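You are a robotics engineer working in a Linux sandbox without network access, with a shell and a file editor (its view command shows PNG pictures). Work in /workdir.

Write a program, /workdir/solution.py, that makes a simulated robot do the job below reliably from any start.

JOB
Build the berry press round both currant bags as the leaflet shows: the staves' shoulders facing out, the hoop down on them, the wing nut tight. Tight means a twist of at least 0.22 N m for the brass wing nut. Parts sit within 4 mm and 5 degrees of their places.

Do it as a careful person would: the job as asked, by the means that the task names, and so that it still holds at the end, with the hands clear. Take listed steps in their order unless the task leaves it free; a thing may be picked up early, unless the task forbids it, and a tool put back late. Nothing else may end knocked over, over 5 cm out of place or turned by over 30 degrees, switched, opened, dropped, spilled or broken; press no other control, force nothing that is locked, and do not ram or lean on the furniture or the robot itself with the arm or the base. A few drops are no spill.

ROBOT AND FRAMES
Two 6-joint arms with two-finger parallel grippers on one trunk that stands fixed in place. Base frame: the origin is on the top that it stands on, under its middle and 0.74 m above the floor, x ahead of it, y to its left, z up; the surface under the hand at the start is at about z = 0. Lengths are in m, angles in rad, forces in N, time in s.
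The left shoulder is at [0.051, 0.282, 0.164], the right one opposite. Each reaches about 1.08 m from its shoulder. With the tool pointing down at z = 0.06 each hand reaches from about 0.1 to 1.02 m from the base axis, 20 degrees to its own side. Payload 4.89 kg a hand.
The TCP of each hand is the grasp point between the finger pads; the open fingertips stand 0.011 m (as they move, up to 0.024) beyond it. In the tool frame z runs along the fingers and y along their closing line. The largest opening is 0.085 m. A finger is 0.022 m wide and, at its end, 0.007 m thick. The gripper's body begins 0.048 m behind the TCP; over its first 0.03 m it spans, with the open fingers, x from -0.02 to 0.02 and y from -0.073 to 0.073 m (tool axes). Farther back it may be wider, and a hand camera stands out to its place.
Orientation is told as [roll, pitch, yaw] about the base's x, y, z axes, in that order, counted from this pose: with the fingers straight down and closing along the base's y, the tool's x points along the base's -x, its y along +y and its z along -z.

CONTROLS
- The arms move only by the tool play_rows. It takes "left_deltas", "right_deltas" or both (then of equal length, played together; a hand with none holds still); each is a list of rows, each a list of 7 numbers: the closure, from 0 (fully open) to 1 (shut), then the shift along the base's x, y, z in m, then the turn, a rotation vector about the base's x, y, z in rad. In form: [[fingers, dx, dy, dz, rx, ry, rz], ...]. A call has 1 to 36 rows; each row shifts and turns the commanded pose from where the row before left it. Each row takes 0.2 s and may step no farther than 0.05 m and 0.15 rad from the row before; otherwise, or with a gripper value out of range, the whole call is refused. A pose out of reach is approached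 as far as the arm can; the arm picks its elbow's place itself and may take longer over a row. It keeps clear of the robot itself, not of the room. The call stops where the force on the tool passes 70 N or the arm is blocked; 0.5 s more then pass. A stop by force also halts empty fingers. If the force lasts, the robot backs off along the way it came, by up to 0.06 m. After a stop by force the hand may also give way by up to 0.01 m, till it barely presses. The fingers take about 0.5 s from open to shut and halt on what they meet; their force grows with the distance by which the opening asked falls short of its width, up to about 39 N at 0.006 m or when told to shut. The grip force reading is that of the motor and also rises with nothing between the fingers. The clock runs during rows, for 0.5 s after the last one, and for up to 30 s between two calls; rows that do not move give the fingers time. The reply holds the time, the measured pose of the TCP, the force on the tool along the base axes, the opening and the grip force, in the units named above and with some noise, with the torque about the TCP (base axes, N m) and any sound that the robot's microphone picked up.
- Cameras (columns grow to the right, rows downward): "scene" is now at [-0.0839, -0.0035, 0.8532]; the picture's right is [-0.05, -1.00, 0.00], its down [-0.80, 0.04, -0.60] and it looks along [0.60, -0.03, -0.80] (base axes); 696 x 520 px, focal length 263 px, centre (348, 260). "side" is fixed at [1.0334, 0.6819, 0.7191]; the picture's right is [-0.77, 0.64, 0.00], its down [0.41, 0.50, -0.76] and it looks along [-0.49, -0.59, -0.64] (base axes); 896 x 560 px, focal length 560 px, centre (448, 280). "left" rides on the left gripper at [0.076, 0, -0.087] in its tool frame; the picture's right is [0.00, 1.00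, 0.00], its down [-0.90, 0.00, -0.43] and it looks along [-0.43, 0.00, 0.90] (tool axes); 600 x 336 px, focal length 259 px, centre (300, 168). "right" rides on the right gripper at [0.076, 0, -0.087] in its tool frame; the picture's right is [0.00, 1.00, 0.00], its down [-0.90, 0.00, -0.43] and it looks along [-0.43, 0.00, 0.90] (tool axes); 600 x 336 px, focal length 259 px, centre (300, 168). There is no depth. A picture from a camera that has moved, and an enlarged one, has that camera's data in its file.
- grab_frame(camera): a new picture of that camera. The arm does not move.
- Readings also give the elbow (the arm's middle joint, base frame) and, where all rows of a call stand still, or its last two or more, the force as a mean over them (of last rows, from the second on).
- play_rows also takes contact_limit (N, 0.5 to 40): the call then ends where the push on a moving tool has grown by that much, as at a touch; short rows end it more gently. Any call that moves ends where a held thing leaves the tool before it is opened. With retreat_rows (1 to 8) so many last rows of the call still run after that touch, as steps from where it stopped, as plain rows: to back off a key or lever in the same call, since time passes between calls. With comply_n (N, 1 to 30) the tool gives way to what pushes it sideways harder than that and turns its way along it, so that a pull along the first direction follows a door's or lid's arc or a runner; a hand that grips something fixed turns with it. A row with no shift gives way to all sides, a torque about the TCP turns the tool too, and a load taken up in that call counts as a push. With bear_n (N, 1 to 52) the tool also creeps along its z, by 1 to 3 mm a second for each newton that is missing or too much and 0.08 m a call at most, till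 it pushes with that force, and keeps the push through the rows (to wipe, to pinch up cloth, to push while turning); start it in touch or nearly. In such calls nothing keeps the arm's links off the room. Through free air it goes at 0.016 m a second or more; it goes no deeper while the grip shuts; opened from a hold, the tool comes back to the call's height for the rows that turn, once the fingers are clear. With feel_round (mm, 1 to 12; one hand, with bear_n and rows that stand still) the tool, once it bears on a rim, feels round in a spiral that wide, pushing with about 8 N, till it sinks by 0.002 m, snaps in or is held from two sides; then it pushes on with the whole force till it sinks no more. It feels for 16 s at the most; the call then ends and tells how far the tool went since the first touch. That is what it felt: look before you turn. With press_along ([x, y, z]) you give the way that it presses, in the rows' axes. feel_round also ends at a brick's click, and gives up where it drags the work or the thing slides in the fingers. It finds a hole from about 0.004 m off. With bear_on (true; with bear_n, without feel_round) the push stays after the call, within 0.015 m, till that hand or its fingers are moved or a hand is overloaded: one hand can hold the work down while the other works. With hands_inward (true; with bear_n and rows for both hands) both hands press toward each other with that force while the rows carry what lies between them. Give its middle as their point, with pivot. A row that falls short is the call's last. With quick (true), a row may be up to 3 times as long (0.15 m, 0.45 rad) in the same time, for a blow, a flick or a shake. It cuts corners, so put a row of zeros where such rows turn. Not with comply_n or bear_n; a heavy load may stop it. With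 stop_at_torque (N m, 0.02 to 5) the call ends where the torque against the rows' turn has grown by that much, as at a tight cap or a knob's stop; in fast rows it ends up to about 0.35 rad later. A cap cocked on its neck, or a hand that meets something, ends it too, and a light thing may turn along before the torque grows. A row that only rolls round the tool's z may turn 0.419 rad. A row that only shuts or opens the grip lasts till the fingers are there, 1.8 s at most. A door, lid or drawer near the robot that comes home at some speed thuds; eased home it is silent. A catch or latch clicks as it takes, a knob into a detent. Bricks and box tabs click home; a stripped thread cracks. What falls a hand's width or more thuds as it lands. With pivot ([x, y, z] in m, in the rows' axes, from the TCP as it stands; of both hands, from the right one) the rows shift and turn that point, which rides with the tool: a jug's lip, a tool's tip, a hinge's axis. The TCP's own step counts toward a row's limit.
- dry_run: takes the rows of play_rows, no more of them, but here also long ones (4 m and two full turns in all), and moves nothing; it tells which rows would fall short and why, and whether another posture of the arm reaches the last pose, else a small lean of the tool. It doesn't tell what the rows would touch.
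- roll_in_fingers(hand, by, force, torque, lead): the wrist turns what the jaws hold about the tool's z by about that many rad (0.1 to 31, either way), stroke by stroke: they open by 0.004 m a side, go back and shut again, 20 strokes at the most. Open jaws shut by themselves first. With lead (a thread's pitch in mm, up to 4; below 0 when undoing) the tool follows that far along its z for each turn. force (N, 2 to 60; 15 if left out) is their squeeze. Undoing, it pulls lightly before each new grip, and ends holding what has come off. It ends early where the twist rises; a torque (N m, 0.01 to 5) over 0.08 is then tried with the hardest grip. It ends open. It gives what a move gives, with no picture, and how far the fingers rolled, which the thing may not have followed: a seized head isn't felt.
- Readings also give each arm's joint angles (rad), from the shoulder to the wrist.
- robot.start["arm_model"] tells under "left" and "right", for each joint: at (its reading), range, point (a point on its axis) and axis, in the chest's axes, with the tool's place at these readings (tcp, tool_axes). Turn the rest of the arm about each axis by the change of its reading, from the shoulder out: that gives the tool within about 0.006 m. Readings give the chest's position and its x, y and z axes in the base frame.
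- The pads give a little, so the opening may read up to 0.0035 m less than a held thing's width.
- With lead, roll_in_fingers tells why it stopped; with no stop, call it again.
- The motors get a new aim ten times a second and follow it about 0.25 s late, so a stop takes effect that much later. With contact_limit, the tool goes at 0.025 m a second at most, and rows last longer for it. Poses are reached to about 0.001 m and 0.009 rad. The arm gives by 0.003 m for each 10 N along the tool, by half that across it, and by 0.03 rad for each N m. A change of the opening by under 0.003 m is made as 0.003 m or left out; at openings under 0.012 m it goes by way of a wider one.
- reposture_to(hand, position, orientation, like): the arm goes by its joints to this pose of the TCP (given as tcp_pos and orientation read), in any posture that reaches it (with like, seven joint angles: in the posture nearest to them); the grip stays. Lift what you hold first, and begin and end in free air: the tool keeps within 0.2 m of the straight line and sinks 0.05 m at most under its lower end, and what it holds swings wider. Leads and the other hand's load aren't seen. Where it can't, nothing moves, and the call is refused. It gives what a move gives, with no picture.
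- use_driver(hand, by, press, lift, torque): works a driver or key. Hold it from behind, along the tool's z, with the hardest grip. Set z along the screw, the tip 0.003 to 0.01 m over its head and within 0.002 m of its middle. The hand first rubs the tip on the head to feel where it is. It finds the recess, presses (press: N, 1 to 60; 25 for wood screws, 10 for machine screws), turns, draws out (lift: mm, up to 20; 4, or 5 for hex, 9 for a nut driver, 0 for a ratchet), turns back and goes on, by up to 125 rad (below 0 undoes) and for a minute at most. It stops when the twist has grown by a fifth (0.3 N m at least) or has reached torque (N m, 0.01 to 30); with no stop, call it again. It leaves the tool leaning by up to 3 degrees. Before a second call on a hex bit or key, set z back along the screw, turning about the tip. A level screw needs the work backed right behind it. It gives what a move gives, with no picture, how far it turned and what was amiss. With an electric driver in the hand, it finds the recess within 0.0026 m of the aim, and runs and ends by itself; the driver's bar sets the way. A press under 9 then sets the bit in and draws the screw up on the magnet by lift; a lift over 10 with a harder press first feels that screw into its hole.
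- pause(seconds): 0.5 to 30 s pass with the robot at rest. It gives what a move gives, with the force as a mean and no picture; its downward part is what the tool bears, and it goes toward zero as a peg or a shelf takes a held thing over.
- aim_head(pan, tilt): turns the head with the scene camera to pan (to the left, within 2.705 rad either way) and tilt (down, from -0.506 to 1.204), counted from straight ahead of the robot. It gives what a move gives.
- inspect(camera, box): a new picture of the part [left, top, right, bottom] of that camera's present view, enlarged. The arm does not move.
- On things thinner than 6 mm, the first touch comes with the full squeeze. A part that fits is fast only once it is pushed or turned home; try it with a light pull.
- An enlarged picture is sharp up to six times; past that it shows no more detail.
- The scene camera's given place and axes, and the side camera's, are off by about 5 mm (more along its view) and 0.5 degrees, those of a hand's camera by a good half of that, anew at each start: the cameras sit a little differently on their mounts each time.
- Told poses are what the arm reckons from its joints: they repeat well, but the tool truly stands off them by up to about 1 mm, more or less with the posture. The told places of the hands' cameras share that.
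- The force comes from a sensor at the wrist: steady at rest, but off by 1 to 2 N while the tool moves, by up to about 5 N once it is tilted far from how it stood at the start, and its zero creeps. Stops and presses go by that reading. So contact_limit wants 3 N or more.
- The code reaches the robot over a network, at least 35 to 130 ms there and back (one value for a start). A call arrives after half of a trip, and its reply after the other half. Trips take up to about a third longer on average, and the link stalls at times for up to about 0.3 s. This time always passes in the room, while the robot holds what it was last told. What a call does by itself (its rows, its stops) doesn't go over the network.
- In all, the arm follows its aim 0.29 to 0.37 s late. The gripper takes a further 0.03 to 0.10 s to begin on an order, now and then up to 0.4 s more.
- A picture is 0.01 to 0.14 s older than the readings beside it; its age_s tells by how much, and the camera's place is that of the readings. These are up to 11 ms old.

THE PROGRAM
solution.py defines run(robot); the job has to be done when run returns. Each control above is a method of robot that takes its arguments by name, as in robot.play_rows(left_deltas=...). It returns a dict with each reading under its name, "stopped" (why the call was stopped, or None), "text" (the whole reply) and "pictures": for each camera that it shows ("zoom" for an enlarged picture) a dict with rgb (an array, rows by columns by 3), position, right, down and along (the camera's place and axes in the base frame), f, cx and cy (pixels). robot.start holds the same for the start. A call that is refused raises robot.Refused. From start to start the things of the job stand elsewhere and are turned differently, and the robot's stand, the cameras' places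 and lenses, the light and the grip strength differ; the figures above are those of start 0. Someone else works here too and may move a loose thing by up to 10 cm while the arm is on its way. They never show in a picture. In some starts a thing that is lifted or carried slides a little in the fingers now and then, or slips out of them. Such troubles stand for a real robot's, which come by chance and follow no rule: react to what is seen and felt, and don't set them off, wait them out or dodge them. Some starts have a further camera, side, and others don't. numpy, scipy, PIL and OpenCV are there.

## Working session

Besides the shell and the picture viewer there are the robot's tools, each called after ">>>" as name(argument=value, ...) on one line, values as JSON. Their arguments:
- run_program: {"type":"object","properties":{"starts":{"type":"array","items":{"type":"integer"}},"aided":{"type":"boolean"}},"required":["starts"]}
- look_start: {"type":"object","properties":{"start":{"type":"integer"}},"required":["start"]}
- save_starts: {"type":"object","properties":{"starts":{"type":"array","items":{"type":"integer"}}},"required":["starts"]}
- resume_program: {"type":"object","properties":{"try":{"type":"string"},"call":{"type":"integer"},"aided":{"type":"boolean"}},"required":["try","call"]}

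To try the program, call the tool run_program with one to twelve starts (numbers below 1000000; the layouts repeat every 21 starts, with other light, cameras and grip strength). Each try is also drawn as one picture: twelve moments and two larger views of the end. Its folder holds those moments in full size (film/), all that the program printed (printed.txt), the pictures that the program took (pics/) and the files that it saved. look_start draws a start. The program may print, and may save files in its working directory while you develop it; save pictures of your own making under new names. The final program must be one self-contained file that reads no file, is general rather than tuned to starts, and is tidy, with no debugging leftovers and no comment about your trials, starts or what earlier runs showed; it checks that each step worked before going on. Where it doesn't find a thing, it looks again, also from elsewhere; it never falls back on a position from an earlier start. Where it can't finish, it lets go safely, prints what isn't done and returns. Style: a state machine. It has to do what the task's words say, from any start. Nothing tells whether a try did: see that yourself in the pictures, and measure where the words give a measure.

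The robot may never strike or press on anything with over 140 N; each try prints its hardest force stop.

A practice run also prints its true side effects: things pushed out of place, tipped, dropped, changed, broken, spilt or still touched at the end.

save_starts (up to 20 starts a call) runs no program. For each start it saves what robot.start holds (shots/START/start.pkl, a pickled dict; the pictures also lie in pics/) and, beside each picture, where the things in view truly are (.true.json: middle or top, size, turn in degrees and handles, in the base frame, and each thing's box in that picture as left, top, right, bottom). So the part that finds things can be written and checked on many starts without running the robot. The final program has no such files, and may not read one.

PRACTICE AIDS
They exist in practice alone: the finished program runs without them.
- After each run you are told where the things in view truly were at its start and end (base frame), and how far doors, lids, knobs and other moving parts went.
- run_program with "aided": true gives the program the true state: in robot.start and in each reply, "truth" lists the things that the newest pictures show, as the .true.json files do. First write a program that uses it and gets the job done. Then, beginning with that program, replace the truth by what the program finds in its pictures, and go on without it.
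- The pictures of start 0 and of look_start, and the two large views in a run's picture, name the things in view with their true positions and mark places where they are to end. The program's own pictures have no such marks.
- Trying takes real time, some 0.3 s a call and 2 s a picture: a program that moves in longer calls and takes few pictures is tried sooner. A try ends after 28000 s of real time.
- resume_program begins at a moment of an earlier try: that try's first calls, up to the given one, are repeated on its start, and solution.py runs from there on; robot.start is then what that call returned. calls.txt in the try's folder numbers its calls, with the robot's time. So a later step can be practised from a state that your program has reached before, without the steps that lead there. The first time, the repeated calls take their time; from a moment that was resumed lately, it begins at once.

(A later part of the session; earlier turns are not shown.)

```bash
cd /workdir; cat src/50_find.py src/60_plan.py
```

```text
# ---------------------------------------------------------------- finding the parts

VOXEL = 4 * MM
FOUND = 0.5


def ramp(value, low, high):
    return np.clip((value - low) / (high - low), 0, 1)


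def colours(view):
    """For each material, how much each pixel looks like it. The table's wood is the reference."""
    logs = cv2.GaussianBlur(np.log(view.rgb.astype(np.float32) + 5), (0, 0), 1.3)
    red, green, blue = logs.transpose(2, 0, 1)
    tones = np.stack([logs.mean(2), red - blue, 2 * green - red - blue])
    spots = view.on_level(np.indices(view.size).T[::4, ::4], 0)
    few = tones[:, ::4, ::4]
    wood = (few[1] > 0.3) & (few[2] > -0.3) & (spots[..., 0] < 0.68) & (np.abs(spots[..., 1]) < 0.66)
    light, warm, green = tones - np.median(few[:, wood | ~wood.any()], axis=1)[:, None, None]
    yellow = green - 0.16 * warm - 0.06 * light
    plain = (wood & (np.abs(yellow[::4, ::4]) < 0.06)).astype(np.float32)
    around, weight = (cv2.GaussianBlur(image, (0, 0), 20) for image in (plain * yellow[::4, ::4], plain))
    yellow -= cv2.resize(np.minimum(around / (weight + 0.05), 0.01), tuple(view.size))
    return {"oak": ramp(yellow, 0.025, 0.06) * ramp(warm, -0.3, -0.15) * ramp(green, 0.3, 0.2),
            "beech": ramp(yellow, 0.04, 0.08) * ramp(warm, -0.55, -0.45) * ramp(green, 0.3, 0.2),
            "walnut": ramp(green + 0.1 * light, -0.06, -0.12) * ramp(green, -0.45, -0.3) * ramp(warm, -0.6, -0.45),
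            "muslin": ramp(warm, -0.9, -0.75) * ramp(warm, -0.25, -0.35) * ramp(light, -0.5, -0.1),
            "iron": ramp(warm, -0.95, -0.8) * ramp(warm, -0.3, -0.45) * ramp(green, 0.03, -0.02) * ramp(light, 0.2, -0.1),
            "brass": ramp(green, 0.15, 0.3) * ramp(warm, -0.4, -0.2)}


def outline(view, items):
    """The pixels that the posed shapes cover."""
    mask = np.zeros(view.rgb.shape[:2], np.uint8)
    for shape, frame in items:
        for solid in shape.solids:
            corners = carry(frame, solid.corners)
            if view.local(corners)[:, 2].min() > 5 * MM:
                cv2.fillConvexPoly(mask, cv2.convexHull(np.round(view.project(corners)).astype(np.int32)), 1)
    return cv2.dilate(mask, np.ones((5, 5), np.uint8)) > 0


class Kind:
    """One kind of part. `rests` are the ways it can lie, the usual ones first; `twins` are turns that leave it the same."""

    def __init__(self, name, shape, colour, count, usual, unusual=(), twins=(), tilts=(), step=10):
        self.name, self.shape, self.colour, self.count = name, shape, colour, count
        self.usual, self.rests, self.twins = list(usual), [*usual, *unusual], [np.eye(3), *twins]
        self.tilts, self.step = tilts, step
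        draw = np.random.default_rng(0).uniform
        cloud = draw(shape.corners.min(0) - 10 * MM, shape.corners.max(0) + 10 * MM, (20000, 3))
        depth = shape.distance(cloud)
        self.inside, self.around = cloud[depth < -0.7 * MM][:90], cloud[(depth > 4 * MM) & (depth < 9 * MM)][:150]

    def attitudes(self, wide):
        leans = [turn(angle * DEG * axis) for angle in (self.tilts if not wide else (15, 30, 45))
                 for axis in layer(circle(1, 8 if wide else 4), 0)]
        return [rot_z(yaw * DEG) @ lean @ rest for rest in (self.rests if wide else self.usual)
                for lean in (np.eye(3), *leans) for yaw in range(0, 360, 15 if wide else self.step)]


HALF_TURN = rot_z(np.pi)
UPRIGHT = np.eye(3)
ON_SIDES = [rot_y(np.pi / 2), rot_y(-np.pi / 2), rot_x(np.pi / 2), rot_x(-np.pi / 2)]
KINDS = {kind.name: kind for kind in (
    Kind("bag", BAG, "muslin", 2, [UPRIGHT], [*ON_SIDES, rot_x(np.pi)], tilts=(11, 21)),
    Kind("stave", STAVE, "oak", 10, [UPRIGHT, *ON_SIDES]),
    Kind("hoop", HOOP, "iron", 1, [UPRIGHT], twins=[HALF_TURN], step=6),
    Kind("board", BOARD, "beech", 2, [UPRIGHT], [rot_x(np.pi / 2), rot_x(np.pi)], tilts=(11, 21)),
    Kind("block", BLOCK, "walnut", 2, [UPRIGHT], [rot_y(np.pi / 2)], twins=[HALF_TURN], tilts=(11, 21)),
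    Kind("plate", PLATE, "iron", 1, [UPRIGHT], [rot_x(np.pi / 2), rot_x(np.pi)], twins=[HALF_TURN], tilts=(11, 21)),
    Kind("nut", NUT, "brass", 1, [UPRIGHT], [rot_x(np.pi / 2), rot_x(np.pi)], twins=[HALF_TURN]))}


class Part(Thing):
    def __init__(self, kind, frame):
        super().__init__(kind.shape, frame)
        self.kind = kind
        self.moves = self.placings = self.setbacks = 0


def items(things):
    return [(thing.shape, thing.frame) for thing in things]


def nearby(things, point, reach):
    return [thing for thing in things if np.linalg.norm(thing.middle - point) < thing.shape.radius + reach]


def polish(views, kind, frame, others):
    """Fits the pose and those that look nearly the same. Gives the best score and pose."""
    def fitted(guess):
        result = fit(views, kind.shape, guess, others)
        return edge_score(views, kind.shape, result, others), result

    best = fitted(frame)
    if kind.name == "stave":
        middle, lengthwise = pose(kind.shape.middle), np.outer(np.arange(-24, 25, 1.5) * MM, best[1][:3, 2])
        flips = [best[1] @ middle @ pose(axes=flip) @ inverse(middle) for flip in (UPRIGHT, HALF_TURN, rot_x(np.pi), rot_y(np.pi))]
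        best = max([best, *(fitted(slide(views, kind.shape, flip, lengthwise, MM, others)[1]) for flip in flips)], key=first)
    return best


def first(pair):
    return pair[0]


def locate(views, shape, frame, reach, turns, step=4 * MM):
    """Finds a large thing that stands level within `reach` of a pose, at one of the turns (degrees)."""
    for shifts, angles, slack in ((square_grid(reach, step), turns, 0.8 * step),
                                  (square_grid(2 * step, step / 3), np.arange(-3, 3.1, 0.75), step / 4)):
        frame = max((slide(views, shape, frame @ pose(axes=rot_z(angle * DEG)), shifts, slack) for angle in angles), key=first)[1]
    frame = fit(views, shape, frame, reaches=(2, 1.5, 1), give=FLAT)
    return edge_score(views, shape, frame), frame


class Search:
    """Looks for parts in a box of space that several views show."""

    def __init__(self, views, low, high):
        self.views, self.low = views, np.array(low)
        self.size = np.ceil((np.array(high) - low) / VOXEL).astype(int)
        self.colours = [colours(view) for view in views]
        points = (self.low + VOXEL * np.indices(self.size).reshape(3, -1).T).astype(np.float32)
        self.pixels = []
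        for view in views:
            pixels = np.round(view.project(points)).astype(np.int32)
            self.pixels.append(np.where(view.holds(pixels), pixels[:, 1] * view.size[0] + pixels[:, 0], -1))

    def evidence(self, colour, known):
        """For each voxel, the share of the views that show the colour there and can't explain it."""
        alike = {"oak", "beech"} if colour in ("oak", "beech") else {colour}
        same = [thing for thing in known if thing.shape is LEAFLET or isinstance(thing, Part) and thing.kind.colour in alike]
        total, count = 0.0, 0.5
        for view, maps, pixels in zip(self.views, self.colours, self.pixels):
            weight = np.where(outline(view, items(thing for thing in known if isinstance(thing, Part))), maps[colour], 1)
            weight[outline(view, view.hand + items(same))] = 0
            total = total + np.append(weight * maps[colour], np.float32(0))[pixels]
            count = count + np.append(weight, np.float32(0))[pixels]
        return ((total / count) ** 2).reshape(self.size)

    def guesses(self, kind, evidence, spot, floors, wide):
        """The poses near a spot that fill the evidence best, with their lowest points at one of the floors."""
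        pad = int(2 * kind.shape.radius / VOXEL) + 8
        local = np.pad(evidence, pad)[spot[0]:spot[0] + 2 * pad + 1, spot[1]:spot[1] + 2 * pad + 1]
        strides = np.array([local.shape[1] * local.shape[2], local.shape[2], 1])
        local, reach = local.ravel(), 0.8 * kind.shape.radius
        shifts = np.round(square_grid(reach, VOXEL) / VOXEL).astype(int)
        shifts = shifts[np.linalg.norm(shifts, axis=1) * VOXEL <= reach]
        shifts = np.vstack([shifts + [0, 0, floor] for floor in np.unique(np.round(floors / VOXEL).astype(int))])
        cells = (shifts + pad) @ strides
        ranked = []
        for axes in kind.attitudes(wide):
            lowest = (kind.shape.corners @ axes[2]).min()
            frame = pose(-axes @ kind.shape.middle * [1, 1, 0] - UP * lowest, axes)
            inside, around = (carry(frame, points) for points in (kind.inside, kind.around))
            inside, around = (np.round((points - self.low * UP) / VOXEL).astype(int) @ strides
                              for points in (inside, around[around[:, 2] > 0]))
            rough = np.argsort(-local[cells[:, None] + inside[:12]].sum(1))[:150]
            worth = local[cells[rough, None] + inside].mean(1) - local[cells[rough, None] + around].mean(1)
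            where = (self.low + VOXEL * np.array([*spot, 0])) * [1, 1, 0] + VOXEL * shifts[rough[worth.argmax()]]
            ranked.append((worth.max(), shifted(frame, where)))
        return sorted(ranked, key=first, reverse=True)

    def match(self, kind, guesses, known):
        """The guess that the pictures' edges bear out best, with its score."""
        others = items(nearby([thing for thing in known if isinstance(thing, Part)], guesses[0][1][:3, 3], 0.15))
        shifts = np.vstack([square_grid(6 * MM, 2 * MM) + [0, 0, z * MM] for z in (-8, -4, 0, 4)])
        slid = sorted((slide(self.views, kind.shape, frame, shifts, 1.2 * MM, others) for _, frame in guesses[:40]),
                      key=first, reverse=True)
        fits = [fit(self.views, kind.shape, frame, others, reaches=(3, 2, 1.5)) for _, frame in slid[:6]]
        best = max(fits, key=lambda frame: edge_score(self.views, kind.shape, frame, others))
        return polish(self.views, kind, best, others)

    def find(self, kind, count, known, wide=False):
        """Up to `count` parts of a kind that aren't known yet."""
        rows, columns = np.indices(self.size[:2])
        found, tried = [], (self.low[0] + VOXEL * rows > 0.69) | (np.abs(self.low[1] + VOXEL * columns) > 0.68)
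        for _ in range(count + 6):
            evidence = self.evidence(kind.colour, known + found)
            blobs = (ndimage.gaussian_filter(evidence, 1.2) - ndimage.uniform_filter(evidence, (25, 25, 3))).max(2)
            if kind.colour == "muslin" and not wide:
                blobs[ndimage.binary_dilation(ndimage.minimum_filter(evidence.max(2), 22) > 0.3, iterations=24)] = 0
            spot = np.unravel_index(np.where(tried, 0, blobs).argmax(), blobs.shape)
            floors = np.array([0, 8, 16]) * MM
            if wide:
                under = Ground(known).heights(self.low + VOXEL * np.array([*spot, 0]) + square_grid(0.02, 0.01))
                floors = np.append(floors, np.minimum(under, self.low[2] + VOXEL * self.size[2] - 0.04))
            guesses = self.guesses(kind, evidence, spot, floors, wide)
            score, frame = self.match(kind, guesses, known + found) if guesses[0][0] > 0.08 else (0, None)
            note('      search', kind.name, wide, blobs[spot], guesses[0][0], score, level=2)  # dev
            if score > FOUND and not overlaps(Part(kind, frame), known + found):
                found.append(Part(kind, frame))
                if len(found) == count:
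                    break
            else:
                tried |= np.hypot(rows - spot[0], columns - spot[1]) * VOXEL < 0.6 * kind.shape.radius
        return found

    def cloth(self, known):
        """What is white and no bag, as slices of its outline."""
        solid = self.evidence("muslin", known)[..., :int((0.075 - self.low[2]) / VOXEL)] > 0.6
        solid = ndimage.binary_opening(solid, np.ones((4, 4, 2)))
        slices = []
        for row in range(0, len(solid) - 3, 3):
            labels, count = ndimage.label(solid[row:row + 4])
            for label in range(1, count + 1):
                points = self.low + VOXEL * (np.argwhere(labels == label) + [row, 0, 0])
                if np.ptp(points, axis=0).min() > 0 and len(points) > 100:
                    slices.append(np.vstack([points, points * [1, 1, 0] - 0.01 * UP]) / MM)
        return [Thing(Shape([hull[ConvexHull(hull).vertices]], spacing=200, skin=15), np.eye(4)) for hull in slices]


def overlaps(part, things):
    """Whether a part would sink into the table or into another thing."""
    points = carry(part.frame, part.kind.inside)
    sunk = points[:, 2] < 0
    for thing in nearby(things, part.middle, part.shape.radius):
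        if isinstance(thing, Part):
            sunk |= thing.shape.distance(carry(inverse(thing.frame), points)) < 0
    return sunk.mean() > 0.15


# ---------------------------------------------------------------- grasps (mm, in each part's frame)

STEEPEST = 62 * DEG
APPROACH = 30 * MM


class Grasp:
    """The tool's pose on a part, the width between the pads, and how well it holds (1 at best)."""

    def __init__(self, frame, width, worth=1.0):
        self.frame, self.width, self.worth = frame, width, worth


def pinches(tip, closing, approach, width, worth):
    """The two grasps, one for each side that the camera can be on, with the fingertips round `tip`."""
    tcp = np.array(tip) * MM - fingertip(width * MM) * approach
    return [Grasp(pose(tcp, np.column_stack([np.cross(way, approach), way, approach])), width * MM, worth)
            for way in (closing, -closing)]


def from_above(spots, floor, closing, width, leans):
    """Grasps round each (x, y, worth) that reach down to `floor` and lean about the closing line."""
    grasps = []
    for (x, y, worth), lean in itertools.product(spots, leans):
        approach = turn(closing * lean * DEG) @ -UP
        tip = np.array([x, y, floor + 11 * abs(np.sin(lean * DEG))]) + 5 * approach * [1, 1, 0]
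        grasps += pinches(tip, closing, approach, width, worth - abs(lean) / 150)
    return grasps


def all_round(middles, closing, width, bites):
    """Grasps from every side, with the fingertips by each bite beyond a middle."""
    start = np.roll(closing, 1)
    return [grasp for middle, bite, angle in itertools.product(middles, bites, range(0, 360, 15))
            for approach in [turn(closing * angle * DEG) @ start]
            for grasp in pinches(middle + bite * approach, closing, approach, width, 1 - (max(bites) - bite) / 40)]


def in_sight(grasps):
    """Prefers the grasps whose camera looks at a tall part from the side."""
    return [Grasp(grasp.frame, grasp.width, grasp.worth * (1 if grasp.frame[2, 0] < 0 else 0.6)) for grasp in grasps]


def both_signs(values):
    return sorted({sign * value for value in values for sign in (1, -1)})


LEANS = both_signs((0, 10, 15, 20, 25, 30, 35))
FITTING = {
    "bag": [grasp for floor in (42, 52) for grasp in from_above(
        [(x, 28.5, 1.4 - abs(x) / 100 - floor / 200) for x in both_signs((20, 22, 25))], floor, Y_AXIS, 42.8, LEANS)],
    "stave": in_sight(from_above([(-3, y, 1 - abs(y) / 30) for y in (-4, 0, 4)], 76, X_AXIS, 12, LEANS)),
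    "hoop": [grasp for x in (88, -88) for grasp in from_above([(x, 0, 1)], 1, Y_AXIS, 14, LEANS)],
    "board": from_above([(x, 28, 1 - abs(x) / 100) for x in both_signs((0, 6, 12, 18, 24))], 14, Y_AXIS, 14, LEANS),
    "block": from_above([(x, 0, 1.2 - abs(x) / 100) for x in both_signs((20, 23, 27, 31))], 5, Y_AXIS, 24, LEANS),
    "plate": [grasp for yaw in range(0, 180, 15) for grasp in from_above([(0, 0, 1)], 7.5, rot_z(yaw * DEG)[1], 32, [0])],
    "nut": from_above([(0, 0, 1)], 4, Y_AXIS, 32, [0])}
SHIFTING = {
    "bag": all_round([(x, 29, 35) for x in (-15, 0, 15)], Y_AXIS, 43.6, (-18, -8)) + all_round([(0, 28, 35)], UP, 70, (0, 8)),
    "stave": (all_round([(0, 0, 38), (0, 0, 50), (0, 0, 62), (-3, 0, 76)], Y_AXIS, 30, (-3, 0, 4, 8))
              + all_round([(0, 0, 38), (0, 0, 50), (0, 0, 60)], X_AXIS, 18, (0, 5, 10))),
    "hoop": FITTING["hoop"] + [grasp for yaw in range(30, 360, 20) for spot in [rot_z(yaw * DEG)[0]]
                               for grasp in from_above([(*73.8 * spot[:2], 0.8)], 2, spot, 4, [0])],
    "board": (all_round([(x, 28, 20) for x in (-25, 0, 25)], Y_AXIS, 14, (0, 5)) + all_round([(0, 28, 14)], UP, 28, (0, 6))
              + all_round([(0, 31.9, 6)], Y_AXIS, 47.8, (0, 4))),
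    "block": [grasp for closing in (Y_AXIS, UP) for grasp in all_round([(x, 0, 12) for x in (-25, 0, 25)], closing, 24, (0, 6))],
    "plate": (all_round([(0, 0, 12)], Y_AXIS, 32, (0, 4)) + all_round([(x, 0, 3) for x in (-28, 0, 28)], Y_AXIS, 35.6, (-2, 1))
              + all_round([(-32, 0, 3), (32, 0, 3)], UP, 6, (0, 4))),
    "nut": all_round([(0, 0, 11)], Y_AXIS, 32, (2, 7)) + all_round([(-33, 0, 20), (33, 0, 20)], Y_AXIS, 6.4, (0, 6))}


# ---------------------------------------------------------------- choosing a grasp

SLACKS = np.array([16, 10, 6, 3]) * MM


def way_out(tool):
    """The most upward direction in which the open fingers slide off what is between them."""
    return unit(UP - tool[2, 1] * tool[:3, 1])


def tools_at(frame, grasps):
    return frame @ np.array([grasp.frame for grasp in grasps])


def hand_room(ground, tools, grasps, slacks):
    """For each tool pose, how freely the hand opens and leaves (0: not at all, 1: easily), and the opening's best slack."""
    merit, slack = np.zeros(len(grasps)), np.zeros(len(grasps))
    widths = np.array([grasp.width for grasp in grasps])
    backed = np.array([shifted(tool, APPROACH * way_out(tool)) for tool in tools])
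    for width in np.unique(widths):
        index = np.flatnonzero(widths == width)
        closed = ground.clearance(spread(tools[index], hand_points(width)))
        index, closed = index[closed > 0], closed[closed > 0]
        for extra in slacks:
            opening = min(width + extra, WIDEST)
            room = np.min([closed, *(ground.clearance(spread(frames[index], hand_points(opening))) for frames in (tools, backed))], 0)
            value = np.minimum(room, opening / 2 - width / 2) + 0.1 * room
            better = (room > 0) & (value > merit[index])
            merit[index[better]], slack[index[better]] = value[better], extra
    return np.sqrt(np.minimum(merit / (6 * MM), 1.3)), slack


def rated(arm, frame, grasps, ground, slacks=SLACKS):
    """How well each grasp suits a part at a pose (0: not at all), and by how much more to open for it."""
    merit, slack = np.zeros(len(grasps)), np.zeros(len(grasps))
    tools = tools_at(frame, grasps)
    index = np.flatnonzero((-tools[:, 2, 2] > np.cos(STEEPEST)) & (np.abs(tools[:, 2, 1]) < 0.65))
    for lift in (0, 0.05, 0.11):
        if len(index):
            lifted = np.array([shifted(tool, lift * UP) for tool in tools[index]])
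            index = index[arm_room(arm, lifted, ground, arm.other.parking) > 0]
    if len(index):
        merit[index], slack[index] = hand_room(ground, tools[index], [grasps[k] for k in index], slacks)
    return merit, slack


def slides_off(shape, frame, grasp, slack):
    """Whether the open hand comes onto the part without touching it."""
    tool = frame @ grasp.frame
    points = hand_points(grasp.width + max(slack, 6 * MM))
    points = carry(inverse(frame), np.vstack([carry(shifted(tool, share * APPROACH * way_out(tool)), points) for share in (0, 0.4, 1)]))
    near = points[np.linalg.norm(points - shape.middle, axis=1) < shape.radius + 2 * MM]
    return not len(near) or shape.distance(near).min() > 1.2 * MM


class Transfer:
    """A grasp that takes a part from where it is to a goal. `slot` is its place in the press, or None for a spot on the table."""

    def __init__(self, grasp, pick_slack, goal, place_slack, merit, slot=None):
        self.grasp, self.pick_slack, self.goal, self.place_slack = grasp, pick_slack, goal, place_slack
        self.merit, self.slot, self.tries = merit, slot, 0


def best_transfer(arm, part, grasps, goals, ground, picks=None):
    """The best transfer of a part to one of the goals, given as (slot, pose), or None."""
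    pick, pick_slack = picks or rated(arm, part.frame, grasps, ground)
    index = np.flatnonzero(pick)
    options = []
    for slot, goal in goals if len(index) else ():
        place, place_slack = rated(arm, goal, [grasps[k] for k in index], ground, SLACKS[1:])
        options += [Transfer(grasps[k], pick_slack[k], goal, slack, grasps[k].worth * pick[k] * merit, slot)
                    for k, merit, slack in zip(index, place, place_slack) if merit > 0]
    for option in sorted(options, key=lambda option: -option.merit):
        if (slides_off(part.shape, part.frame, option.grasp, option.pick_slack)
                and slides_off(part.shape, option.goal, option.grasp, option.place_slack)):
            return option
    return None


def free_spots(arm, ground, radius, count=6):
    """Level spots on the arm's side with the most room round them."""
    spots = np.array([(x, arm.side * y, 0) for x in np.arange(0.38, 0.63, 0.015) for y in np.arange(0.06, 0.58, 0.015)])
    under = ground.heights(spots[:, None] + np.vstack([layer(circle(share * (radius + 0.012), 24), 0) for share in (0.2, 0.6, 1)]))
    spots[:, 2] = under.max(1)
    spots = spots[(np.ptp(under, axis=1) < MM) & (spots[:, 2] < 10 * MM)]
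    crowd = sum(np.maximum(ground.heights(spots[:, None] + layer(circle(reach, 48), 0), 10 * MM) - 0.03, 0).mean(1) / reach
                for reach in (0.04, 0.07, 0.1, 0.14))
    chosen = []
    for spot in spots[np.argsort(crowd + 0.3 * np.linalg.norm(spots[:, :2] - [0.52, 0.3 * arm.side], axis=1))]:
        if len(chosen) < count and all(np.linalg.norm(spot - other) > 0.05 for other in chosen):
            chosen.append(spot)
    return chosen


def standing(shape, axes, spot):
    """The pose of a shape that rests on a spot."""
    return pose(spot - axes @ shape.middle * [1, 1, 0] - UP * (shape.corners @ axes[2]).min(), axes)


def set_down(arm, part, grasps, ground, picks=None):
    """A transfer to a free spot that leaves the part as upright as it can, or None."""
    picks = picks or rated(arm, part.frame, grasps, ground)
    for rest in sorted(part.kind.rests, key=lambda rest: -rest[2, 2]):
        tools = tools_at(pose(axes=rest), grasps)
        merit = picks[0] * (-tools[:, 2, 2] > np.cos(STEEPEST)) * (np.abs(tools[:, 2, 1]) < 0.2)
        merit[np.argsort(-merit)[40:]] = 0
        radius = np.linalg.norm(carry(standing(part.shape, rest, np.zeros(3)), part.shape.corners)[:, :2], axis=1).max()
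        for spot in free_spots(arm, ground, radius) if merit.any() else ():
            goals = [(None, standing(part.shape, rot_z(yaw * DEG) @ rest, spot)) for yaw in range(0, 360, 30)]
            transfer = best_transfer(arm, part, grasps, goals, ground, (merit, picks[1]))
            if transfer:
                return transfer
    return None
```

```bash
cd /workdir; cat src/65_place.py
```

```text
# ---------------------------------------------------------------- the workplace

PLACES = {
    "bag": [pose([0, 0, 31 * MM], axes) for axes in (UPRIGHT, HALF_TURN)],
    "stave": [pose(axes=rot_z(k * 36 * DEG)) @ pose([67 * MM, 0, 31 * MM]) for k in range(10)],
    "hoop": [pose([0, 0, 105 * MM])],
    "board": [pose([0, 0, 101 * MM], axes) for axes in (UPRIGHT, HALF_TURN)],
    "block": [pose([x * MM, 0, 129 * MM], rot_z(np.pi / 2)) for x in (-25, 25)],
    "plate": [pose([0, 0, 153 * MM])],
    "nut": [pose([0, 0, 171 * MM])]}

UNSEEN = Thing(Shape([box(300, 750, -700, 700, 0, 200)], spacing=200, skin=30), np.eye(4))
SURVEY = [(0.44, 0.56, 0.42), (0.30, 0.33, 0.32), (0.44, 0.30, 0.30), (0.57, 0.33, 0.32), (0.44, 0.04, 0.18)]
ELSEWHERE = [(0, 0, 0), (0.04, -0.05, -0.05), (0.02, 0.05, 0.04), (0.06, -0.1, 0)]
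ROUND_BASE = [(0, 0, 0), (-0.13, 0, 0), (0, 0.14, -1.5), (0.12, 0, -2.4), (0, -0.11, 1.4), (0.08, 0.1, 0)]
SETTLED = np.array([20 * MM, 20 * MM, 0.3 * MM, 0.1 * DEG, 0.1 * DEG, 20 * DEG])


class Setback(Exception):
    """A step did not go as planned. The job frees the hand, looks round and carries on from what it sees."""


class Stuck(Exception):
    """The job cannot go on."""


def follow_part(views, part, others, reach=5 * MM, give=LOOSE):
    """Fits a part near where it was. Gives the score and the pose."""
    others = items(thing for thing in nearby(others, part.middle, 0.2) if isinstance(thing, Part) and thing is not part)
    frame = slide(views, part.shape, part.frame, square_grid(reach, 1.25 * MM), 0.8 * MM, others)[1]
    frames = [fit(views, part.shape, start, others, reaches=(2.5, 1.5, 1, 1), give=give) for start in (part.frame, frame)]
    return max(((edge_score(views, part.shape, frame, others), frame) for frame in frames), key=first)


class Workplace:
    """What is known of the table, and the ways to look at it and to move over it."""

    def __init__(self, robot):
        self.robot = robot
        self.left, self.right = Arm(robot, "left"), Arm(robot, "right")
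        self.left.other, self.right.other = self.right, self.left
        self.behind = Thing(BEHIND, np.eye(4))
        self.leaflet = self.base = None
        self.mats, self.cloth, self.loose, self.built = {}, [], [], {}
        self.arm, self.part, self.held = self.right, None, None
        self.rounds = 0

    # ------------------------------------------------------------ what is known

    def parts(self):
        return [*self.loose, *self.built.values()]

    def missing(self, name):
        return KINDS[name].count - sum(part.kind.name == name for part in self.parts())

    def things(self, but=None):
        things = [self.behind, self.leaflet, self.base, *self.mats.values(), *self.cloth, *self.parts()]
        return [thing for thing in things if thing is not None and thing is not but] + [UNSEEN] * (len(self.mats) < 2)

    def ground(self):
        return Ground(self.things(but=self.part if self.held is not None else None))

    def move_base(self, frame):
        frame = pose([*frame[:2, 3], 0], rot_z(heading(frame[:, 0])))
        for part in self.built.values():
            part.frame = frame @ inverse(self.base.frame) @ part.frame
        self.base.frame = frame

    def open_slots(self, name):
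        return [slot for slot in range(len(PLACES[name])) if (name, slot) not in self.built]

    def misfit(self, part, slot):
        """How far a part is from a place: distance and angle."""
        place = self.base.frame @ PLACES[part.kind.name][slot]
        angle = min(apart(part.frame, place @ pose(axes=twin))[1] for twin in part.kind.twins)
        return np.linalg.norm(part.middle - carry(place, part.shape.middle)), angle

    # ------------------------------------------------------------ moving about

    def points(self, arm):
        load = [carry(self.held, self.part.shape.skin)] if self.held is not None and arm is self.arm else []
        return np.vstack([hand_points(arm.width), *load])

    def try_to_go(self, arm, end):
        frames = route(arm, self.ground(), arm.pose, end, self.points(arm))
        if frames is None:
            note("no route", arm.name, end[:3, 3])  # dev
            return False
        stopped = arm.follow(frames)
        if stopped or apart(arm.pose, end)[0] > 8 * MM:
            raise Setback(f"the {arm.name} arm did not arrive: {stopped}")
        return True

    def go(self, arm, end):
        if apart(arm.pose, end)[0] + 0.2 * apart(arm.pose, end)[1] > 3 * MM and not self.try_to_go(arm, end):
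            raise Setback(f"there is no way for the {arm.name} arm")

    def raised(self, arm, tool, least=0.0):
        """The pose over `tool` from which the hand and its load can travel."""
        return shifted(tool, UP * max(least, self.ground().depth(carry(tool, self.points(arm)), TRAVEL_MARGIN)))

    def clear_away(self, arm):
        """Makes way for an arm: the other one goes to its parking place."""
        if apart(arm.other.pose, arm.other.parking)[0] > 0.01:
            self.go(arm.other, arm.other.parking)

    def stand_by(self):
        for arm in (self.arm, self.arm.other):
            self.go(arm, arm.waiting)

    # ------------------------------------------------------------ the leaflet

    def find_leaflet(self):
        view = View(self.robot.grab_frame(camera="scene")["pictures"]["scene"])
        score, frame = max((slide([view], LEAFLET, pose([0.27, 0, 0], rot_z(angle * DEG)), square_grid(0.17, 5 * MM), 4 * MM)
                            for angle in range(-20, 21, 2)), key=first)
        self.leaflet = Thing(LEAFLET, fit([view], LEAFLET, frame, reaches=(8, 5, 3, 3), give=FLAT))
        note("leaflet", score, self.leaflet.frame[:2, 3], heading(self.leaflet.frame[:, 0]) / DEG)  # dev

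    def slide_leaflet(self, shift):
        """Takes the leaflet's stand by its top edge and slides it."""
        frame = self.leaflet.frame
        down, behind = unit(frame[:3, :3] @ [143, 0, -267.5]), Ground([self.behind])
        options = []
        for arm, along, lean in itertools.product((self.left, self.right), np.arange(0, 0.191, 0.01), range(-30, 11, 10)):
            closing = arm.side * unit(np.cross(down, frame[:3, 1]))
            approach = np.cos(lean * DEG) * down - arm.side * np.sin(lean * DEG) * frame[:3, 1]
            grip = pose(carry(frame, [-0.144, arm.side * along, 0.267]) + 5 * MM * down,
                        np.column_stack([np.cross(closing, approach), closing, approach]))
            tools = np.array([shifted(grip, share * shift - back * down) for share in (0, 1) for back in (0, 0.06)])
            if arm_room(arm, tools, behind, arm.other.pose).min() > 0 and arm.side * (2 * frame[1, 3] + shift[1]) <= 0.02:
                room = (behind.distance(posture(arm.side, tools)[1]) - BALLS).min()
                options.append((room - abs(lean) * 0.1 * MM, arm, grip))
        for _, arm, grip in sorted(options, key=first, reverse=True)[:20]:
            if self.try_to_go(arm, shifted(grip, -0.06 * down)):
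                self.arm = arm
                arm.set_width(0.05)
                arm.move(grip, 0.08, contact_limit=8)
                arm.set_width(0)
                arm.move(shifted(arm.pose, shift), 0.05, contact_limit=15)
                arm.set_width(0.04)
                arm.move(shifted(arm.pose, -0.06 * down), 0.1)
                self.leaflet.frame = shifted(frame, shift)
                self.go(arm, arm.waiting)
                break
        self.find_leaflet()

    # ------------------------------------------------------------ looking round

    def survey_views(self, arm):
        """Views of an arm's side of the table, from other places in each round."""
        self.clear_away(arm)
        views = []
        for x, y, aim in SURVEY:
            eye = (np.array([x, y, 0.5]) + ELSEWHERE[self.rounds % len(ELSEWHERE)]) * [1, arm.side, 1]
            if self.try_to_go(arm, looking(eye, [0.54, arm.side * aim, 0])):
                if arm.width < 0.08:
                    arm.set_width(WIDEST)
                views.append(arm.wide_view())
        if len(views) < 2:
            raise Setback(f"the {arm.name} arm cannot look round")
        return views

    def refit_base(self, views, reach=5 * MM):
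        """Fits the base near where it was. Tells whether it is there."""
        others = items(nearby(self.parts(), self.base.middle, 0.25))
        frame = slide(views, BASE, self.base.frame, square_grid(reach, MM), 0.7 * MM, others)[1]
        frame = fit(views, BASE, frame, others, reaches=(2, 1.5, 1, 1), give=SETTLED)
        score = edge_score(views, BASE, frame, others)
        note("  base", score, (frame - self.base.frame)[:3, 3] / MM, wrap(heading(frame[:, 0]) - heading(self.base.frame[:, 0])) / DEG)  # dev
        if score > 0.4:
            self.move_base(frame)
        return score > 0.4

    def find_base(self, views):
        if self.base is not None and self.refit_base(views[-3:], 10 * MM):
            return
        score, frame = locate(views[-3:], BASE, pose([0.48, 0, 0]), 0.2, range(0, 36, 6))
        note("base", score, frame[:2, 3], heading(frame[:, 0]) / DEG)  # dev
        if score < 0.25:
            raise Setback("the press's base is not in sight")
        turns = [frame @ pose(axes=rot_z(k * 36 * DEG)) for k in range(10)]
        if self.built:
            self.move_base(min(turns, key=lambda frame: apart(frame, self.base.frame)[1]))
        else:
            shifts = square_grid(2 * MM, MM)
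            self.base = Thing(BASE, max(turns, key=lambda frame: slide(views, RIB_AND_SPOUT, frame, shifts, MM)[0]))

    def calibrate_camera(self, arm, views):
        """Finds how the camera sits on its mount, from views all round the base."""
        middle = self.base.frame[:3, 3] + 0.06 * UP
        close = [arm.view((125, 70, 475, 266)) for x, y, swing in ROUND_BASE
                 if self.try_to_go(arm, looking(middle + [x, arm.side * y, 0.33], middle, arm.side * swing))]
        frame, mount = calibrate(close, BASE, self.base.frame)
        note("mount", arm.name, len(close), mount[:3, 3] / MM, turn_vector(mount[:3, :3]) / DEG, edge_score(close, BASE, frame), frame[:2, 3], heading(frame[:, 0]) / DEG)  # dev
        if edge_score(close, BASE, frame) < 0.6:
            self.base = None
            raise Setback("the press's base does not look as it should")
        self.move_base(frame)
        arm.mount = mount
        for view in views:
            view.camera = view.told @ mount

    def audit(self, views):
        """Forgets the parts of the press's last two steps that the views don't show in their places."""
        steps = list(KINDS)
        now = next((k for k, name in enumerate(steps) if self.open_slots(name)), len(steps))
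        for (name, slot), part in list(self.built.items()):
            if steps.index(name) >= now - 1:
                score = follow_part(views, part, self.parts(), 2.5 * MM, SETTLED)[0]
                note("  audit", name, slot, score)  # dev
                if score < 0.3:
                    del self.built[name, slot]

    def take_stock(self, arm, views):
        """Finds the mat, the loose parts and the cloth on an arm's side of the table."""
        usual = ("bag", "stave", "plate") if arm is self.right else ("nut", "hoop", "board", "block")
        names = KINDS if len(self.mats) == 2 else usual
        shape = TRAY if arm is self.left else RACK
        self.mats[arm.name] = Thing(shape, locate(views, shape, pose([0.51, 0.31 * arm.side, 0]), 0.16, range(-14, 15, 2))[1])
        for part in [part for part in self.loose if part.middle[1] * arm.side > -0.05]:
            score, part.frame = follow_part(views, part, self.parts())
            note("  again", part.kind.name, score, level=2)  # dev
            if score < FOUND:
                self.loose.remove(part)
        low, high = sorted((0.74 * arm.side, -0.14 * arm.side))
        search = Search(views, [0.2, low, -8 * MM], [0.72, high, 0.22 if self.built else 0.12])
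        for wide, name in itertools.product((False, True), names):
            if self.missing(name):
                self.loose += search.find(KINDS[name], self.missing(name), self.things(), wide)
        if arm is self.right:
            self.cloth = search.cloth(self.things())
        note("stock", arm.name, "missing", {name: self.missing(name) for name in KINDS if self.missing(name)})  # dev
        show("stock", views[len(views) // 2], [self.base, self.mats[arm.name], *self.parts()])  # dev
```

```bash
cd /workdir; cat src/70_job.py
```

```text
# ---------------------------------------------------------------- the job

class Way:
    """How a part comes down to its place (mm).

    It passes the spindle's tip `aside` of its aim, goes slowly over the last `entry`, and is safe to
    let go once it is within `caught` of its seat.
    """

    def __init__(self, entry, caught, aim=(0, 0, 0), aside=0):
        self.entry, self.caught, self.aim, self.aside = entry * MM, caught * MM, pose(np.array(aim) * MM), aside * MM


WAYS = {"bag": Way(18, 7, (0, 1.2, 0), 4), "stave": Way(20, 11), "hoop": Way(26, 12), "board": Way(30, 7, (0, 0.5, 0), 4),
        "block": Way(6, 6), "plate": Way(48, 8), "nut": Way(6, 3, (0, 0, 24))}
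ONTO_TABLE = Way(6, 100)
FEELERS = layer(circle(2 * MM, 6), 0)

RESTING = np.array([5 * MM, 5 * MM, 0.3 * MM, 0.5 * DEG, 0.5 * DEG, 5 * DEG])
MEASURED = np.array([5 * MM, 5 * MM, MM, 0.5 * DEG, 0.5 * DEG, 5 * DEG])
FIRM = np.array([MM, 0.3 * MM, MM, 0.3 * DEG, 0.7 * DEG, 0.5 * DEG])
SLID = np.array([2 * MM, 0.3 * MM, 2 * MM, 0.5 * DEG, 5 * DEG, DEG])

STROKE, WING_ROOM, TIGHT = 2.9, 30 * DEG, 0.33
MOST_TRANSFERS, MOST_STROKES, MOST_SETBACKS = 90, 60, 25


class Job(Workplace):
    """The state machine. Each state does one thing and returns the next state."""

    def __init__(self, robot):
        super().__init__(robot)
        self.transfer = self.leaflet_home = self.trouble = None
        self.transfers = self.strokes = self.setbacks = 0

    def run(self, state):
        while state:
            try:
                state = state()
            except (Setback, Stuck, self.robot.Refused) as trouble:
                note("!!", type(trouble).__name__, trouble, level=0)  # dev
                self.setbacks += 1
                if self.trouble is None and (isinstance(trouble, Stuck) or self.setbacks > MOST_SETBACKS):
                    self.trouble, self.setbacks = trouble, MOST_SETBACKS
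                state = self.recover if self.setbacks <= MOST_SETBACKS + 3 else self.report

    # ------------------------------------------------------------ getting ready

    def make_room(self):
        """Slides the leaflet between the shoulders, where the upper arms pass it on both sides."""
        for arm in (self.left, self.right):
            if arm.pose[2, 3] < 0.4:
                arm.move(shifted(arm.pose, UP * (0.4 - arm.pose[2, 3])))
        self.find_leaflet()
        self.stand_by()
        offset = carry(self.leaflet.frame, [-0.115, 0, 0.215])[1]
        if abs(offset) > 0.025:
            self.leaflet_home = self.leaflet.frame
            self.slide_leaflet(-offset / self.leaflet.frame[1, 1] * self.leaflet.frame[:3, 1])
        self.arm = self.right
        return self.survey

    def survey(self):
        """Looks over the table, first on the side where the work was, and again from elsewhere if parts are missing."""
        for _ in range(2):
            for arm in (self.arm, self.arm.other):
                self.arm, views = arm, self.survey_views(arm)
                self.find_base(views)
                if arm.mount is UNKNOWN_MOUNT:
                    self.calibrate_camera(arm, views)
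                self.audit(views)
                self.take_stock(arm, views)
                if not any(self.missing(name) for name in KINDS):
                    return self.choose
            self.rounds += 1
        return self.choose

    # ------------------------------------------------------------ planning a step

    def choose(self):
        """Takes the next step of the leaflet and picks a part, an arm and a grasp for it."""
        checkpoint(self)  # dev
        name = next((name for name in KINDS if self.open_slots(name)), None)
        if name is None or self.trouble:
            return self.tidy
        self.transfers += 1
        if self.transfers > MOST_TRANSFERS:
            raise Stuck(f"the {name} does not go to its place")
        parts = sorted((part for part in self.loose if part.kind.name == name),
                       key=lambda part: (tilt_of(part.frame) > 40 * DEG, np.linalg.norm(part.middle - self.base.middle)))
        if not parts:
            raise Setback(f"no {name} is in sight")
        blockers = sorted((part for part in nearby(self.loose, parts[0].middle, 0.1) if part not in parts),
                          key=lambda part: (part.moves, np.linalg.norm(part.middle - parts[0].middle)))
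        for candidates, plan in ((parts, self.plan_fitting), (parts, self.plan_shifting), (blockers, self.plan_shifting)):
            for rank in (0, 1):
                if self.pick_best(candidates, plan, rank):
                    note("==", self.part.kind.name, self.transfer.slot, self.arm.name, self.part.middle, "merit", self.transfer.merit, self.transfer.pick_slack / MM, self.transfer.place_slack / MM, "t", self.arm.reply["clock"])  # dev
                    return self.approach
        raise Setback(f"no {name} can be reached")

    def pick_best(self, parts, plan, rank):
        """Plans for each part with its nearer (rank 0) or its farther arm, and keeps the best plan."""
        options = []
        for part in parts:
            nearer = self.left if part.middle[1] + 0.1 * self.arm.side > self.base.frame[1, 3] else self.right
            arm = nearer.other if rank else nearer
            transfer = plan(arm, part)
            if transfer:
                options.append((transfer.merit / (1 + part.setbacks), arm, part, transfer))
                if options[-1][0] > 0.6:
                    break
        if options:
            _, self.arm, self.part, self.transfer = max(options, key=first)
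        return bool(options)

    def plan_fitting(self, arm, part):
        kind, ground = part.kind, Ground(self.things(but=part))
        aims = {slot: self.base.frame @ PLACES[kind.name][slot] @ WAYS[kind.name].aim for slot in self.open_slots(kind.name)}
        slots = sorted(aims, key=lambda slot: arm.side * carry(aims[slot], kind.shape.middle)[1])
        picks = rated(arm, part.frame, FITTING[kind.name], ground)
        for some in (slots[:2], slots[2:]):
            goals = [(slot, aims[slot] @ pose(axes=twin)) for slot in some for twin in kind.twins]
            transfer = best_transfer(arm, part, FITTING[kind.name], goals, ground, picks)
            if transfer:
                return transfer
        return None

    def plan_shifting(self, arm, part):
        return set_down(arm, part, SHIFTING[part.kind.name], Ground(self.things(but=part)))

    # ------------------------------------------------------------ looking closely

    def confirm(self, views, reach):
        """Measures the part in close views."""
        part = self.part
        score, frame = follow_part(views, part, self.parts(), reach, RESTING if len(views) < 2 else MEASURED)
        note("  seen", score, (carry(frame, part.shape.middle) - part.middle) / MM, apart(frame, part.frame)[1] / DEG, "tilt", tilt_of(frame) / DEG, "z", carry(frame, part.shape.corners)[:, 2].min() / MM)  # dev
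        if score < 0.4:
            show("lost", views[-1], [part], self.parts())  # dev
            self.loose.remove(part)
            raise Setback(f"the {part.kind.name} is not where it was")
        part.frame = frame

    def look_at_part(self):
        return self.arm.close_view(self.part.shape, self.part.frame)

    def look_at_base(self):
        view = self.arm.close_view(BASE, self.base.frame)
        if not self.refit_base([view]):
            show("nobase", view, [self.base], self.parts())  # dev
            raise Setback("the press's base is not where it was")
        show("base", view, [self.base, *self.built.values(), self.part])  # dev

    def look_in_hand(self):
        """Measures how the part sits in the fingers. Tells whether it could be made out."""
        tool, shape = self.arm.pose, self.part.shape
        expected = tool @ self.held
        views = [self.arm.close_view(shape, expected)]

        def fitted(guess, give, doubt):
            frame = fit(views, shape, guess, reaches=(2, 1.5, 1, 0.7), give=give, axes=tool[:3, :3])
            shift, angle = apart(frame @ inverse(self.held) @ PADS, tool @ PADS)
            return edge_score(views, shape, frame) - doubt * (1 + shift / (12 * MM) + angle / (20 * DEG)), frame

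        swung = [tool @ PADS @ pose(axes=rot_y(angle * DEG)) @ inverse(PADS) @ self.held for angle in range(-32, 33, 2)]
        shifts = square_grid(15 * MM, MM, tool[:3, [0, 2]])
        slid = sorted((slide(views, shape, frame, shifts, 0.6 * MM) for frame in swung), key=first, reverse=True)
        options = [fitted(expected, FIRM, 0), *(fitted(frame, SLID, 0.08) for _, frame in slid[:4])]
        score, self.part.frame = max(options, key=first)
        change = inverse(PADS) @ inverse(tool) @ self.part.frame @ inverse(self.held) @ PADS  # dev
        note("  in hand", options[0][0], max(o[0] for o in options[1:]), change[:3, 3] / MM, turn_vector(change[:3, :3]) / DEG, self.arm.width / MM)  # dev
        show("held", views[0], [self.part])  # dev
        self.held = inverse(tool) @ self.part.frame
        return score > 0.28

    def accept(self):
        """Counts the part as built in if it sits in an open place. A part placed just once has to sit closer."""
        part = self.part
        share = 0.75 if part.placings < 2 else 1
        for slot in self.open_slots(part.kind.name):
            distance, angle = self.misfit(part, slot)
            if distance < 10 * MM: note("  misfit", distance / MM, angle / DEG)  # dev
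            if distance < share * 4 * MM and angle < share * 5 * DEG and part.kind.name != "nut":
                self.loose.remove(part)
                self.built[part.kind.name, slot] = part
                return True
        return False

    # ------------------------------------------------------------ moving a part

    def approach(self):
        """Comes over the part and looks at it from two places."""
        arm, part, transfer = self.arm, self.part, self.transfer
        self.clear_away(arm)
        planned, tool = part.frame, part.frame @ transfer.grasp.frame
        arm.set_width(transfer.grasp.width + transfer.pick_slack)
        ready = shifted(tool, APPROACH * way_out(tool))
        asides = [shifted(ready, way * 0.05 * tool[:3, 1]) for way in (1, -1, 0)]
        if not any(self.try_to_go(arm, self.raised(arm, aside, 0.07)) for aside in asides):
            raise Setback(f"there is no way to the {part.kind.name}")
        views = [self.look_at_part()]
        self.confirm(views, 8 * MM)
        if apart(part.frame, planned)[0] > 3 * MM:
            return self.choose
        self.go(arm, self.raised(arm, ready))
        if arm.move(ready, 0.1, contact_limit=8):
            raise Setback("the hand met something on its way down")
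        views.append(self.look_at_part())
        self.confirm(views, 3 * MM)
        show("approach", views[-1], [part], self.parts())  # dev
        if self.accept() or apart(part.frame, planned)[0] > 3 * MM or apart(part.frame, planned)[1] > 3 * DEG:
            return self.choose
        return self.grip

    def grip(self):
        arm, part, grasp = self.arm, self.part, self.transfer.grasp
        tool = part.frame @ grasp.frame
        arm.move(shifted(tool, APPROACH * way_out(tool)), 0.05)
        if arm.creep(tool, 4 * MM, 6) and apart(arm.pose, tool)[0] > 3 * MM:
            raise Setback(f"the fingers met something at the {part.kind.name}")
        arm.set_width(0)
        note("  gripped", (arm.width - grasp.width) / MM, arm.squeeze, arm.force)  # dev
        if abs(arm.width - grasp.width + MM) > 3.5 * MM:
            raise Setback(f"the fingers did not close on the {part.kind.name}")
        held = inverse(arm.pose) @ part.frame
        held[1, 3] = inverse(grasp.frame)[1, 3]
        if arm.creep(shifted(arm.pose, 0.02 * UP), 4 * MM, 20):
            raise Setback(f"the {part.kind.name} did not come up")
        self.held, part.moves = held, part.moves + 1
        return self.bring

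    def bring(self):
        """Carries the part over its goal and measures both there."""
        arm, part, transfer = self.arm, self.part, self.transfer
        if part.kind.name == "nut" and transfer.slot is not None:
            transfer.goal = transfer.goal @ pose(axes=rot_z(STROKE - roll_of(arm.side, transfer.goal @ inverse(self.held))))
        tool = transfer.goal @ inverse(self.held)
        self.go(arm, self.raised(arm, tool))
        made_out = self.look_in_hand()
        if transfer.slot is None:
            return self.lower
        shift, angle = apart(transfer.goal @ inverse(self.held), tool)
        if made_out and (shift > 2.5 * MM or angle > 2 * DEG):
            grasp = Grasp(inverse(self.held), transfer.grasp.width)
            (made_out,), (transfer.place_slack,) = rated(arm, transfer.goal, [grasp], self.ground(), SLACKS[1:])
        if not made_out:
            raise Setback(f"the {part.kind.name} has slid in the fingers")
        within = inverse(self.base.frame) @ transfer.goal
        self.look_at_base()
        transfer.goal = self.base.frame @ within
        return self.lower

    def sink(self, seat):
        """Goes straight down, touch by touch, while the part still sinks. Gives the tool's height over `seat`."""
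        arm = self.arm
        for limit in (6, 8, 10):
            before = arm.pose[2, 3]
            stopped = arm.creep(shifted(arm.pose, UP * (seat - 4 * MM - before)), 1.2 * MM, limit)
            self.check_grip()
            if not stopped or arm.pose[2, 3] - seat < 2 * MM or before - arm.pose[2, 3] < 0.5 * MM:
                break
        return arm.pose[2, 3] - seat

    def holding(self):
        return self.held is not None and self.arm.width > self.transfer.grasp.width / 2

    def check_grip(self):
        if not self.holding():
            raise Setback(f"the {self.part.kind.name} slipped out of the fingers")

    def lower(self):
        """Lowers the part by touch. Where it lands on a rim, it tries a ring of spots round its aim."""
        arm, part, transfer = self.arm, self.part, self.transfer
        way = ONTO_TABLE if transfer.slot is None else WAYS[part.kind.name]
        tool = transfer.goal @ inverse(self.held)
        arm.move(shifted(self.raised(arm, tool, way.entry), way.aside * transfer.goal[:3, 1]), 0.05)
        arm.creep(shifted(tool, way.entry * UP), 5 * MM, 8)
        gap = self.sink(tool[2, 3])
        note("  lowered", (arm.pose - tool)[:3, 3] / MM, arm.force, arm.torque, bool(arm.reply["stopped"]))  # dev
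        for feeler in FEELERS if transfer.tries else ():
            if gap > way.caught:
                arm.move(shifted(arm.pose, 3 * MM * UP), 0.05)
                arm.move(shifted(tool, feeler + (gap + 3 * MM) * UP), 0.05)
                gap = self.sink(tool[2, 3])
                note("  felt", (arm.pose - tool)[:3, 3] / MM, arm.force, arm.torque)  # dev
        if gap <= way.caught:
            return self.start_thread if way is WAYS["nut"] else self.release
        transfer.tries += 1
        if transfer.tries > 1:
            raise Setback(f"the {part.kind.name} does not go down")
        self.rise()
        return self.bring

    def rise(self):
        """Goes straight up till the hand and its load are clear."""
        arm = self.arm
        if arm.creep(self.raised(arm, arm.pose, 0.01), 5 * MM, 15):
            raise Setback("the hand caught on its way up")

    def release(self):
        arm, part, transfer = self.arm, self.part, self.transfer
        part.frame = pose([*(arm.pose @ self.held)[:2, 3], transfer.goal[2, 3]], transfer.goal[:3, :3])
        part.placings += transfer.slot is not None
        self.held = None
        arm.set_width(transfer.grasp.width + transfer.place_slack)
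        if arm.creep(shifted(arm.pose, APPROACH * UP), 5 * MM, 8):
            raise Setback("the hand caught on its way up")
        return self.check

    def check(self):
        """Looks from two places whether the part stays where it was put."""
        arm = self.arm
        views = [self.look_at_part()]
        asides = [shifted(arm.pose, way * 0.04 * arm.pose[:3, 1]) for way in (1, -1, 0)]
        arm.move(self.raised(arm, arm.pose))
        if not any(self.try_to_go(arm, self.raised(arm, aside, 0.03)) for aside in asides):
            raise Setback("there is no way up")
        if self.transfer.slot is not None:
            self.look_at_base()
        views.append(self.look_at_part())
        self.confirm(views, 5 * MM)
        show("put", views[-1], [self.part], self.parts())  # dev
        self.accept()
        return self.choose

    # ------------------------------------------------------------ the wing nut

    def start_thread(self):
        """Turns the nut on the spindle's tip, then pulls lightly to feel that the thread has it."""
        checkpoint(self, "nut")  # dev
        arm = self.arm
        arm.roll_to(0, 0.2, bear_n=4)
        arm.roll_to(-STROKE, 0.2, bear_n=4)
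        self.check_grip()
        if arm.creep(shifted(arm.pose, 5 * MM * UP), 0.5 * MM, 7):
            return self.wind_back
        self.transfer.tries += 1
        if self.transfer.tries > 3:
            raise Setback("the nut does not take the thread")
        self.rise()
        return self.bring

    def wind_back(self):
        """Lets go of the nut, passes back over its wings and takes it again."""
        arm, nut, grasp = self.arm, self.part, self.transfer.grasp
        self.strokes += 1
        if self.strokes > MOST_STROKES:
            raise Stuck("the nut does not come tight")
        if self.held is not None:
            nut.frame, self.held = arm.pose @ self.held, None
        arm.set_width(grasp.width + 14 * MM)
        arm.move(shifted(arm.pose, 0.04 * UP))
        square = roll_of(arm.side, nut.frame @ grasp.frame)
        square += np.pi * np.floor((STROKE + WING_ROOM - square) / np.pi)
        arm.roll_to(min(square + WING_ROOM, STROKE), 0.4)
        self.confirm([self.look_at_part()], 3 * MM)
        show("nut", self.look_at_part(), [nut], self.parts())  # dev
        tool = rolled(arm.side, carry(nut.frame, grasp.frame[:3, 3]), -UP, arm.roll)
        arm.move(shifted(tool, 0.04 * UP), 0.05)
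        if arm.creep(tool, 5 * MM, 8):
            raise Setback("the fingers met the nut")
        arm.set_width(0)
        self.held = inverse(arm.pose) @ nut.frame
        return self.turn_nut

    def turn_nut(self):
        arm, nut = self.arm, self.part
        for _ in range(4):
            near = (arm.pose @ self.held)[2, 3] - PLACES["nut"][0][2, 3] < 5 * MM
            stopped = arm.roll_to(-STROKE, 0.08 if near else 0.3, bear_n=3, stop_at_torque=TIGHT)
            note("  stroke", self.strokes, (arm.pose @ self.held)[:3, 3] / MM, arm.roll, arm.force, arm.torque, stopped)  # dev
            if stopped:
                checkpoint(self, "tight")  # dev
                return self.finish_nut
            if arm.roll < 0.05 - STROKE:
                break
        return self.wind_back

    def finish_nut(self):
        arm, nut = self.arm, self.part
        for _ in range(4):
            arm.roll_to(arm.roll - 0.01, 0.01)
            note("  torque", arm.roll, arm.force, arm.torque)  # dev
            if abs(arm.torque[2]) > TIGHT:
                break
        nut.frame, self.held = arm.pose @ self.held, None
        arm.set_width(0.046)
        arm.move(shifted(arm.pose, 0.08 * UP))
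        self.look_at_base()
        self.loose.remove(nut)
        self.built["nut", 0] = nut
        return self.choose

    # ------------------------------------------------------------ after a setback, and at the end

    def recover(self):
        """Puts down what the hand holds, or frees the empty hand, so that the job can look round again."""
        arm = self.arm
        if self.part is not None:
            self.part.setbacks += 1
        if self.holding():
            return self.put_aside
        if self.held is not None:
            self.loose.remove(self.part)
            self.held = None
        if arm.squeeze > 10:
            arm.set_width(arm.width + 8 * MM)
        if arm.pose[2, 3] < 0.3:
            arm.creep(self.raised(arm, arm.pose, 0.04), 5 * MM, 15)
        return self.tidy if self.trouble else self.survey

    def put_aside(self):
        """Finds a free spot on the table for the part in the hand."""
        arm, part = self.arm, self.part
        self.rise()
        part.frame = arm.pose @ self.held
        grasp = Grasp(inverse(self.held), self.transfer.grasp.width)
        transfer = set_down(arm, part, [grasp], self.ground(), (np.ones(1), SLACKS[:1]))
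        if transfer is None:
            raise Setback(f"there is no room to put the {part.kind.name} down")
        self.transfer = transfer
        return self.bring

    def tidy(self):
        """Takes the hands away and slides the leaflet back to where it stood."""
        self.stand_by()
        for _ in range(2 if self.leaflet_home is not None else 0):
            self.find_leaflet()
            shift = (self.leaflet_home - self.leaflet.frame)[:3, 3]
            if np.linalg.norm(shift) > 0.015:
                self.slide_leaflet(shift)
        return self.report

    def report(self):
        undone = [name for name in KINDS if self.open_slots(name)]
        print(f"Not done: {', '.join(undone)} ({self.trouble})." if undone else "The press is built and its nut is tight.")


def run(robot):
    job, state = start(robot)  # dev
    job.run(state)  # dev
    job = Job(robot)  # final
    job.run(job.make_room)  # final
```

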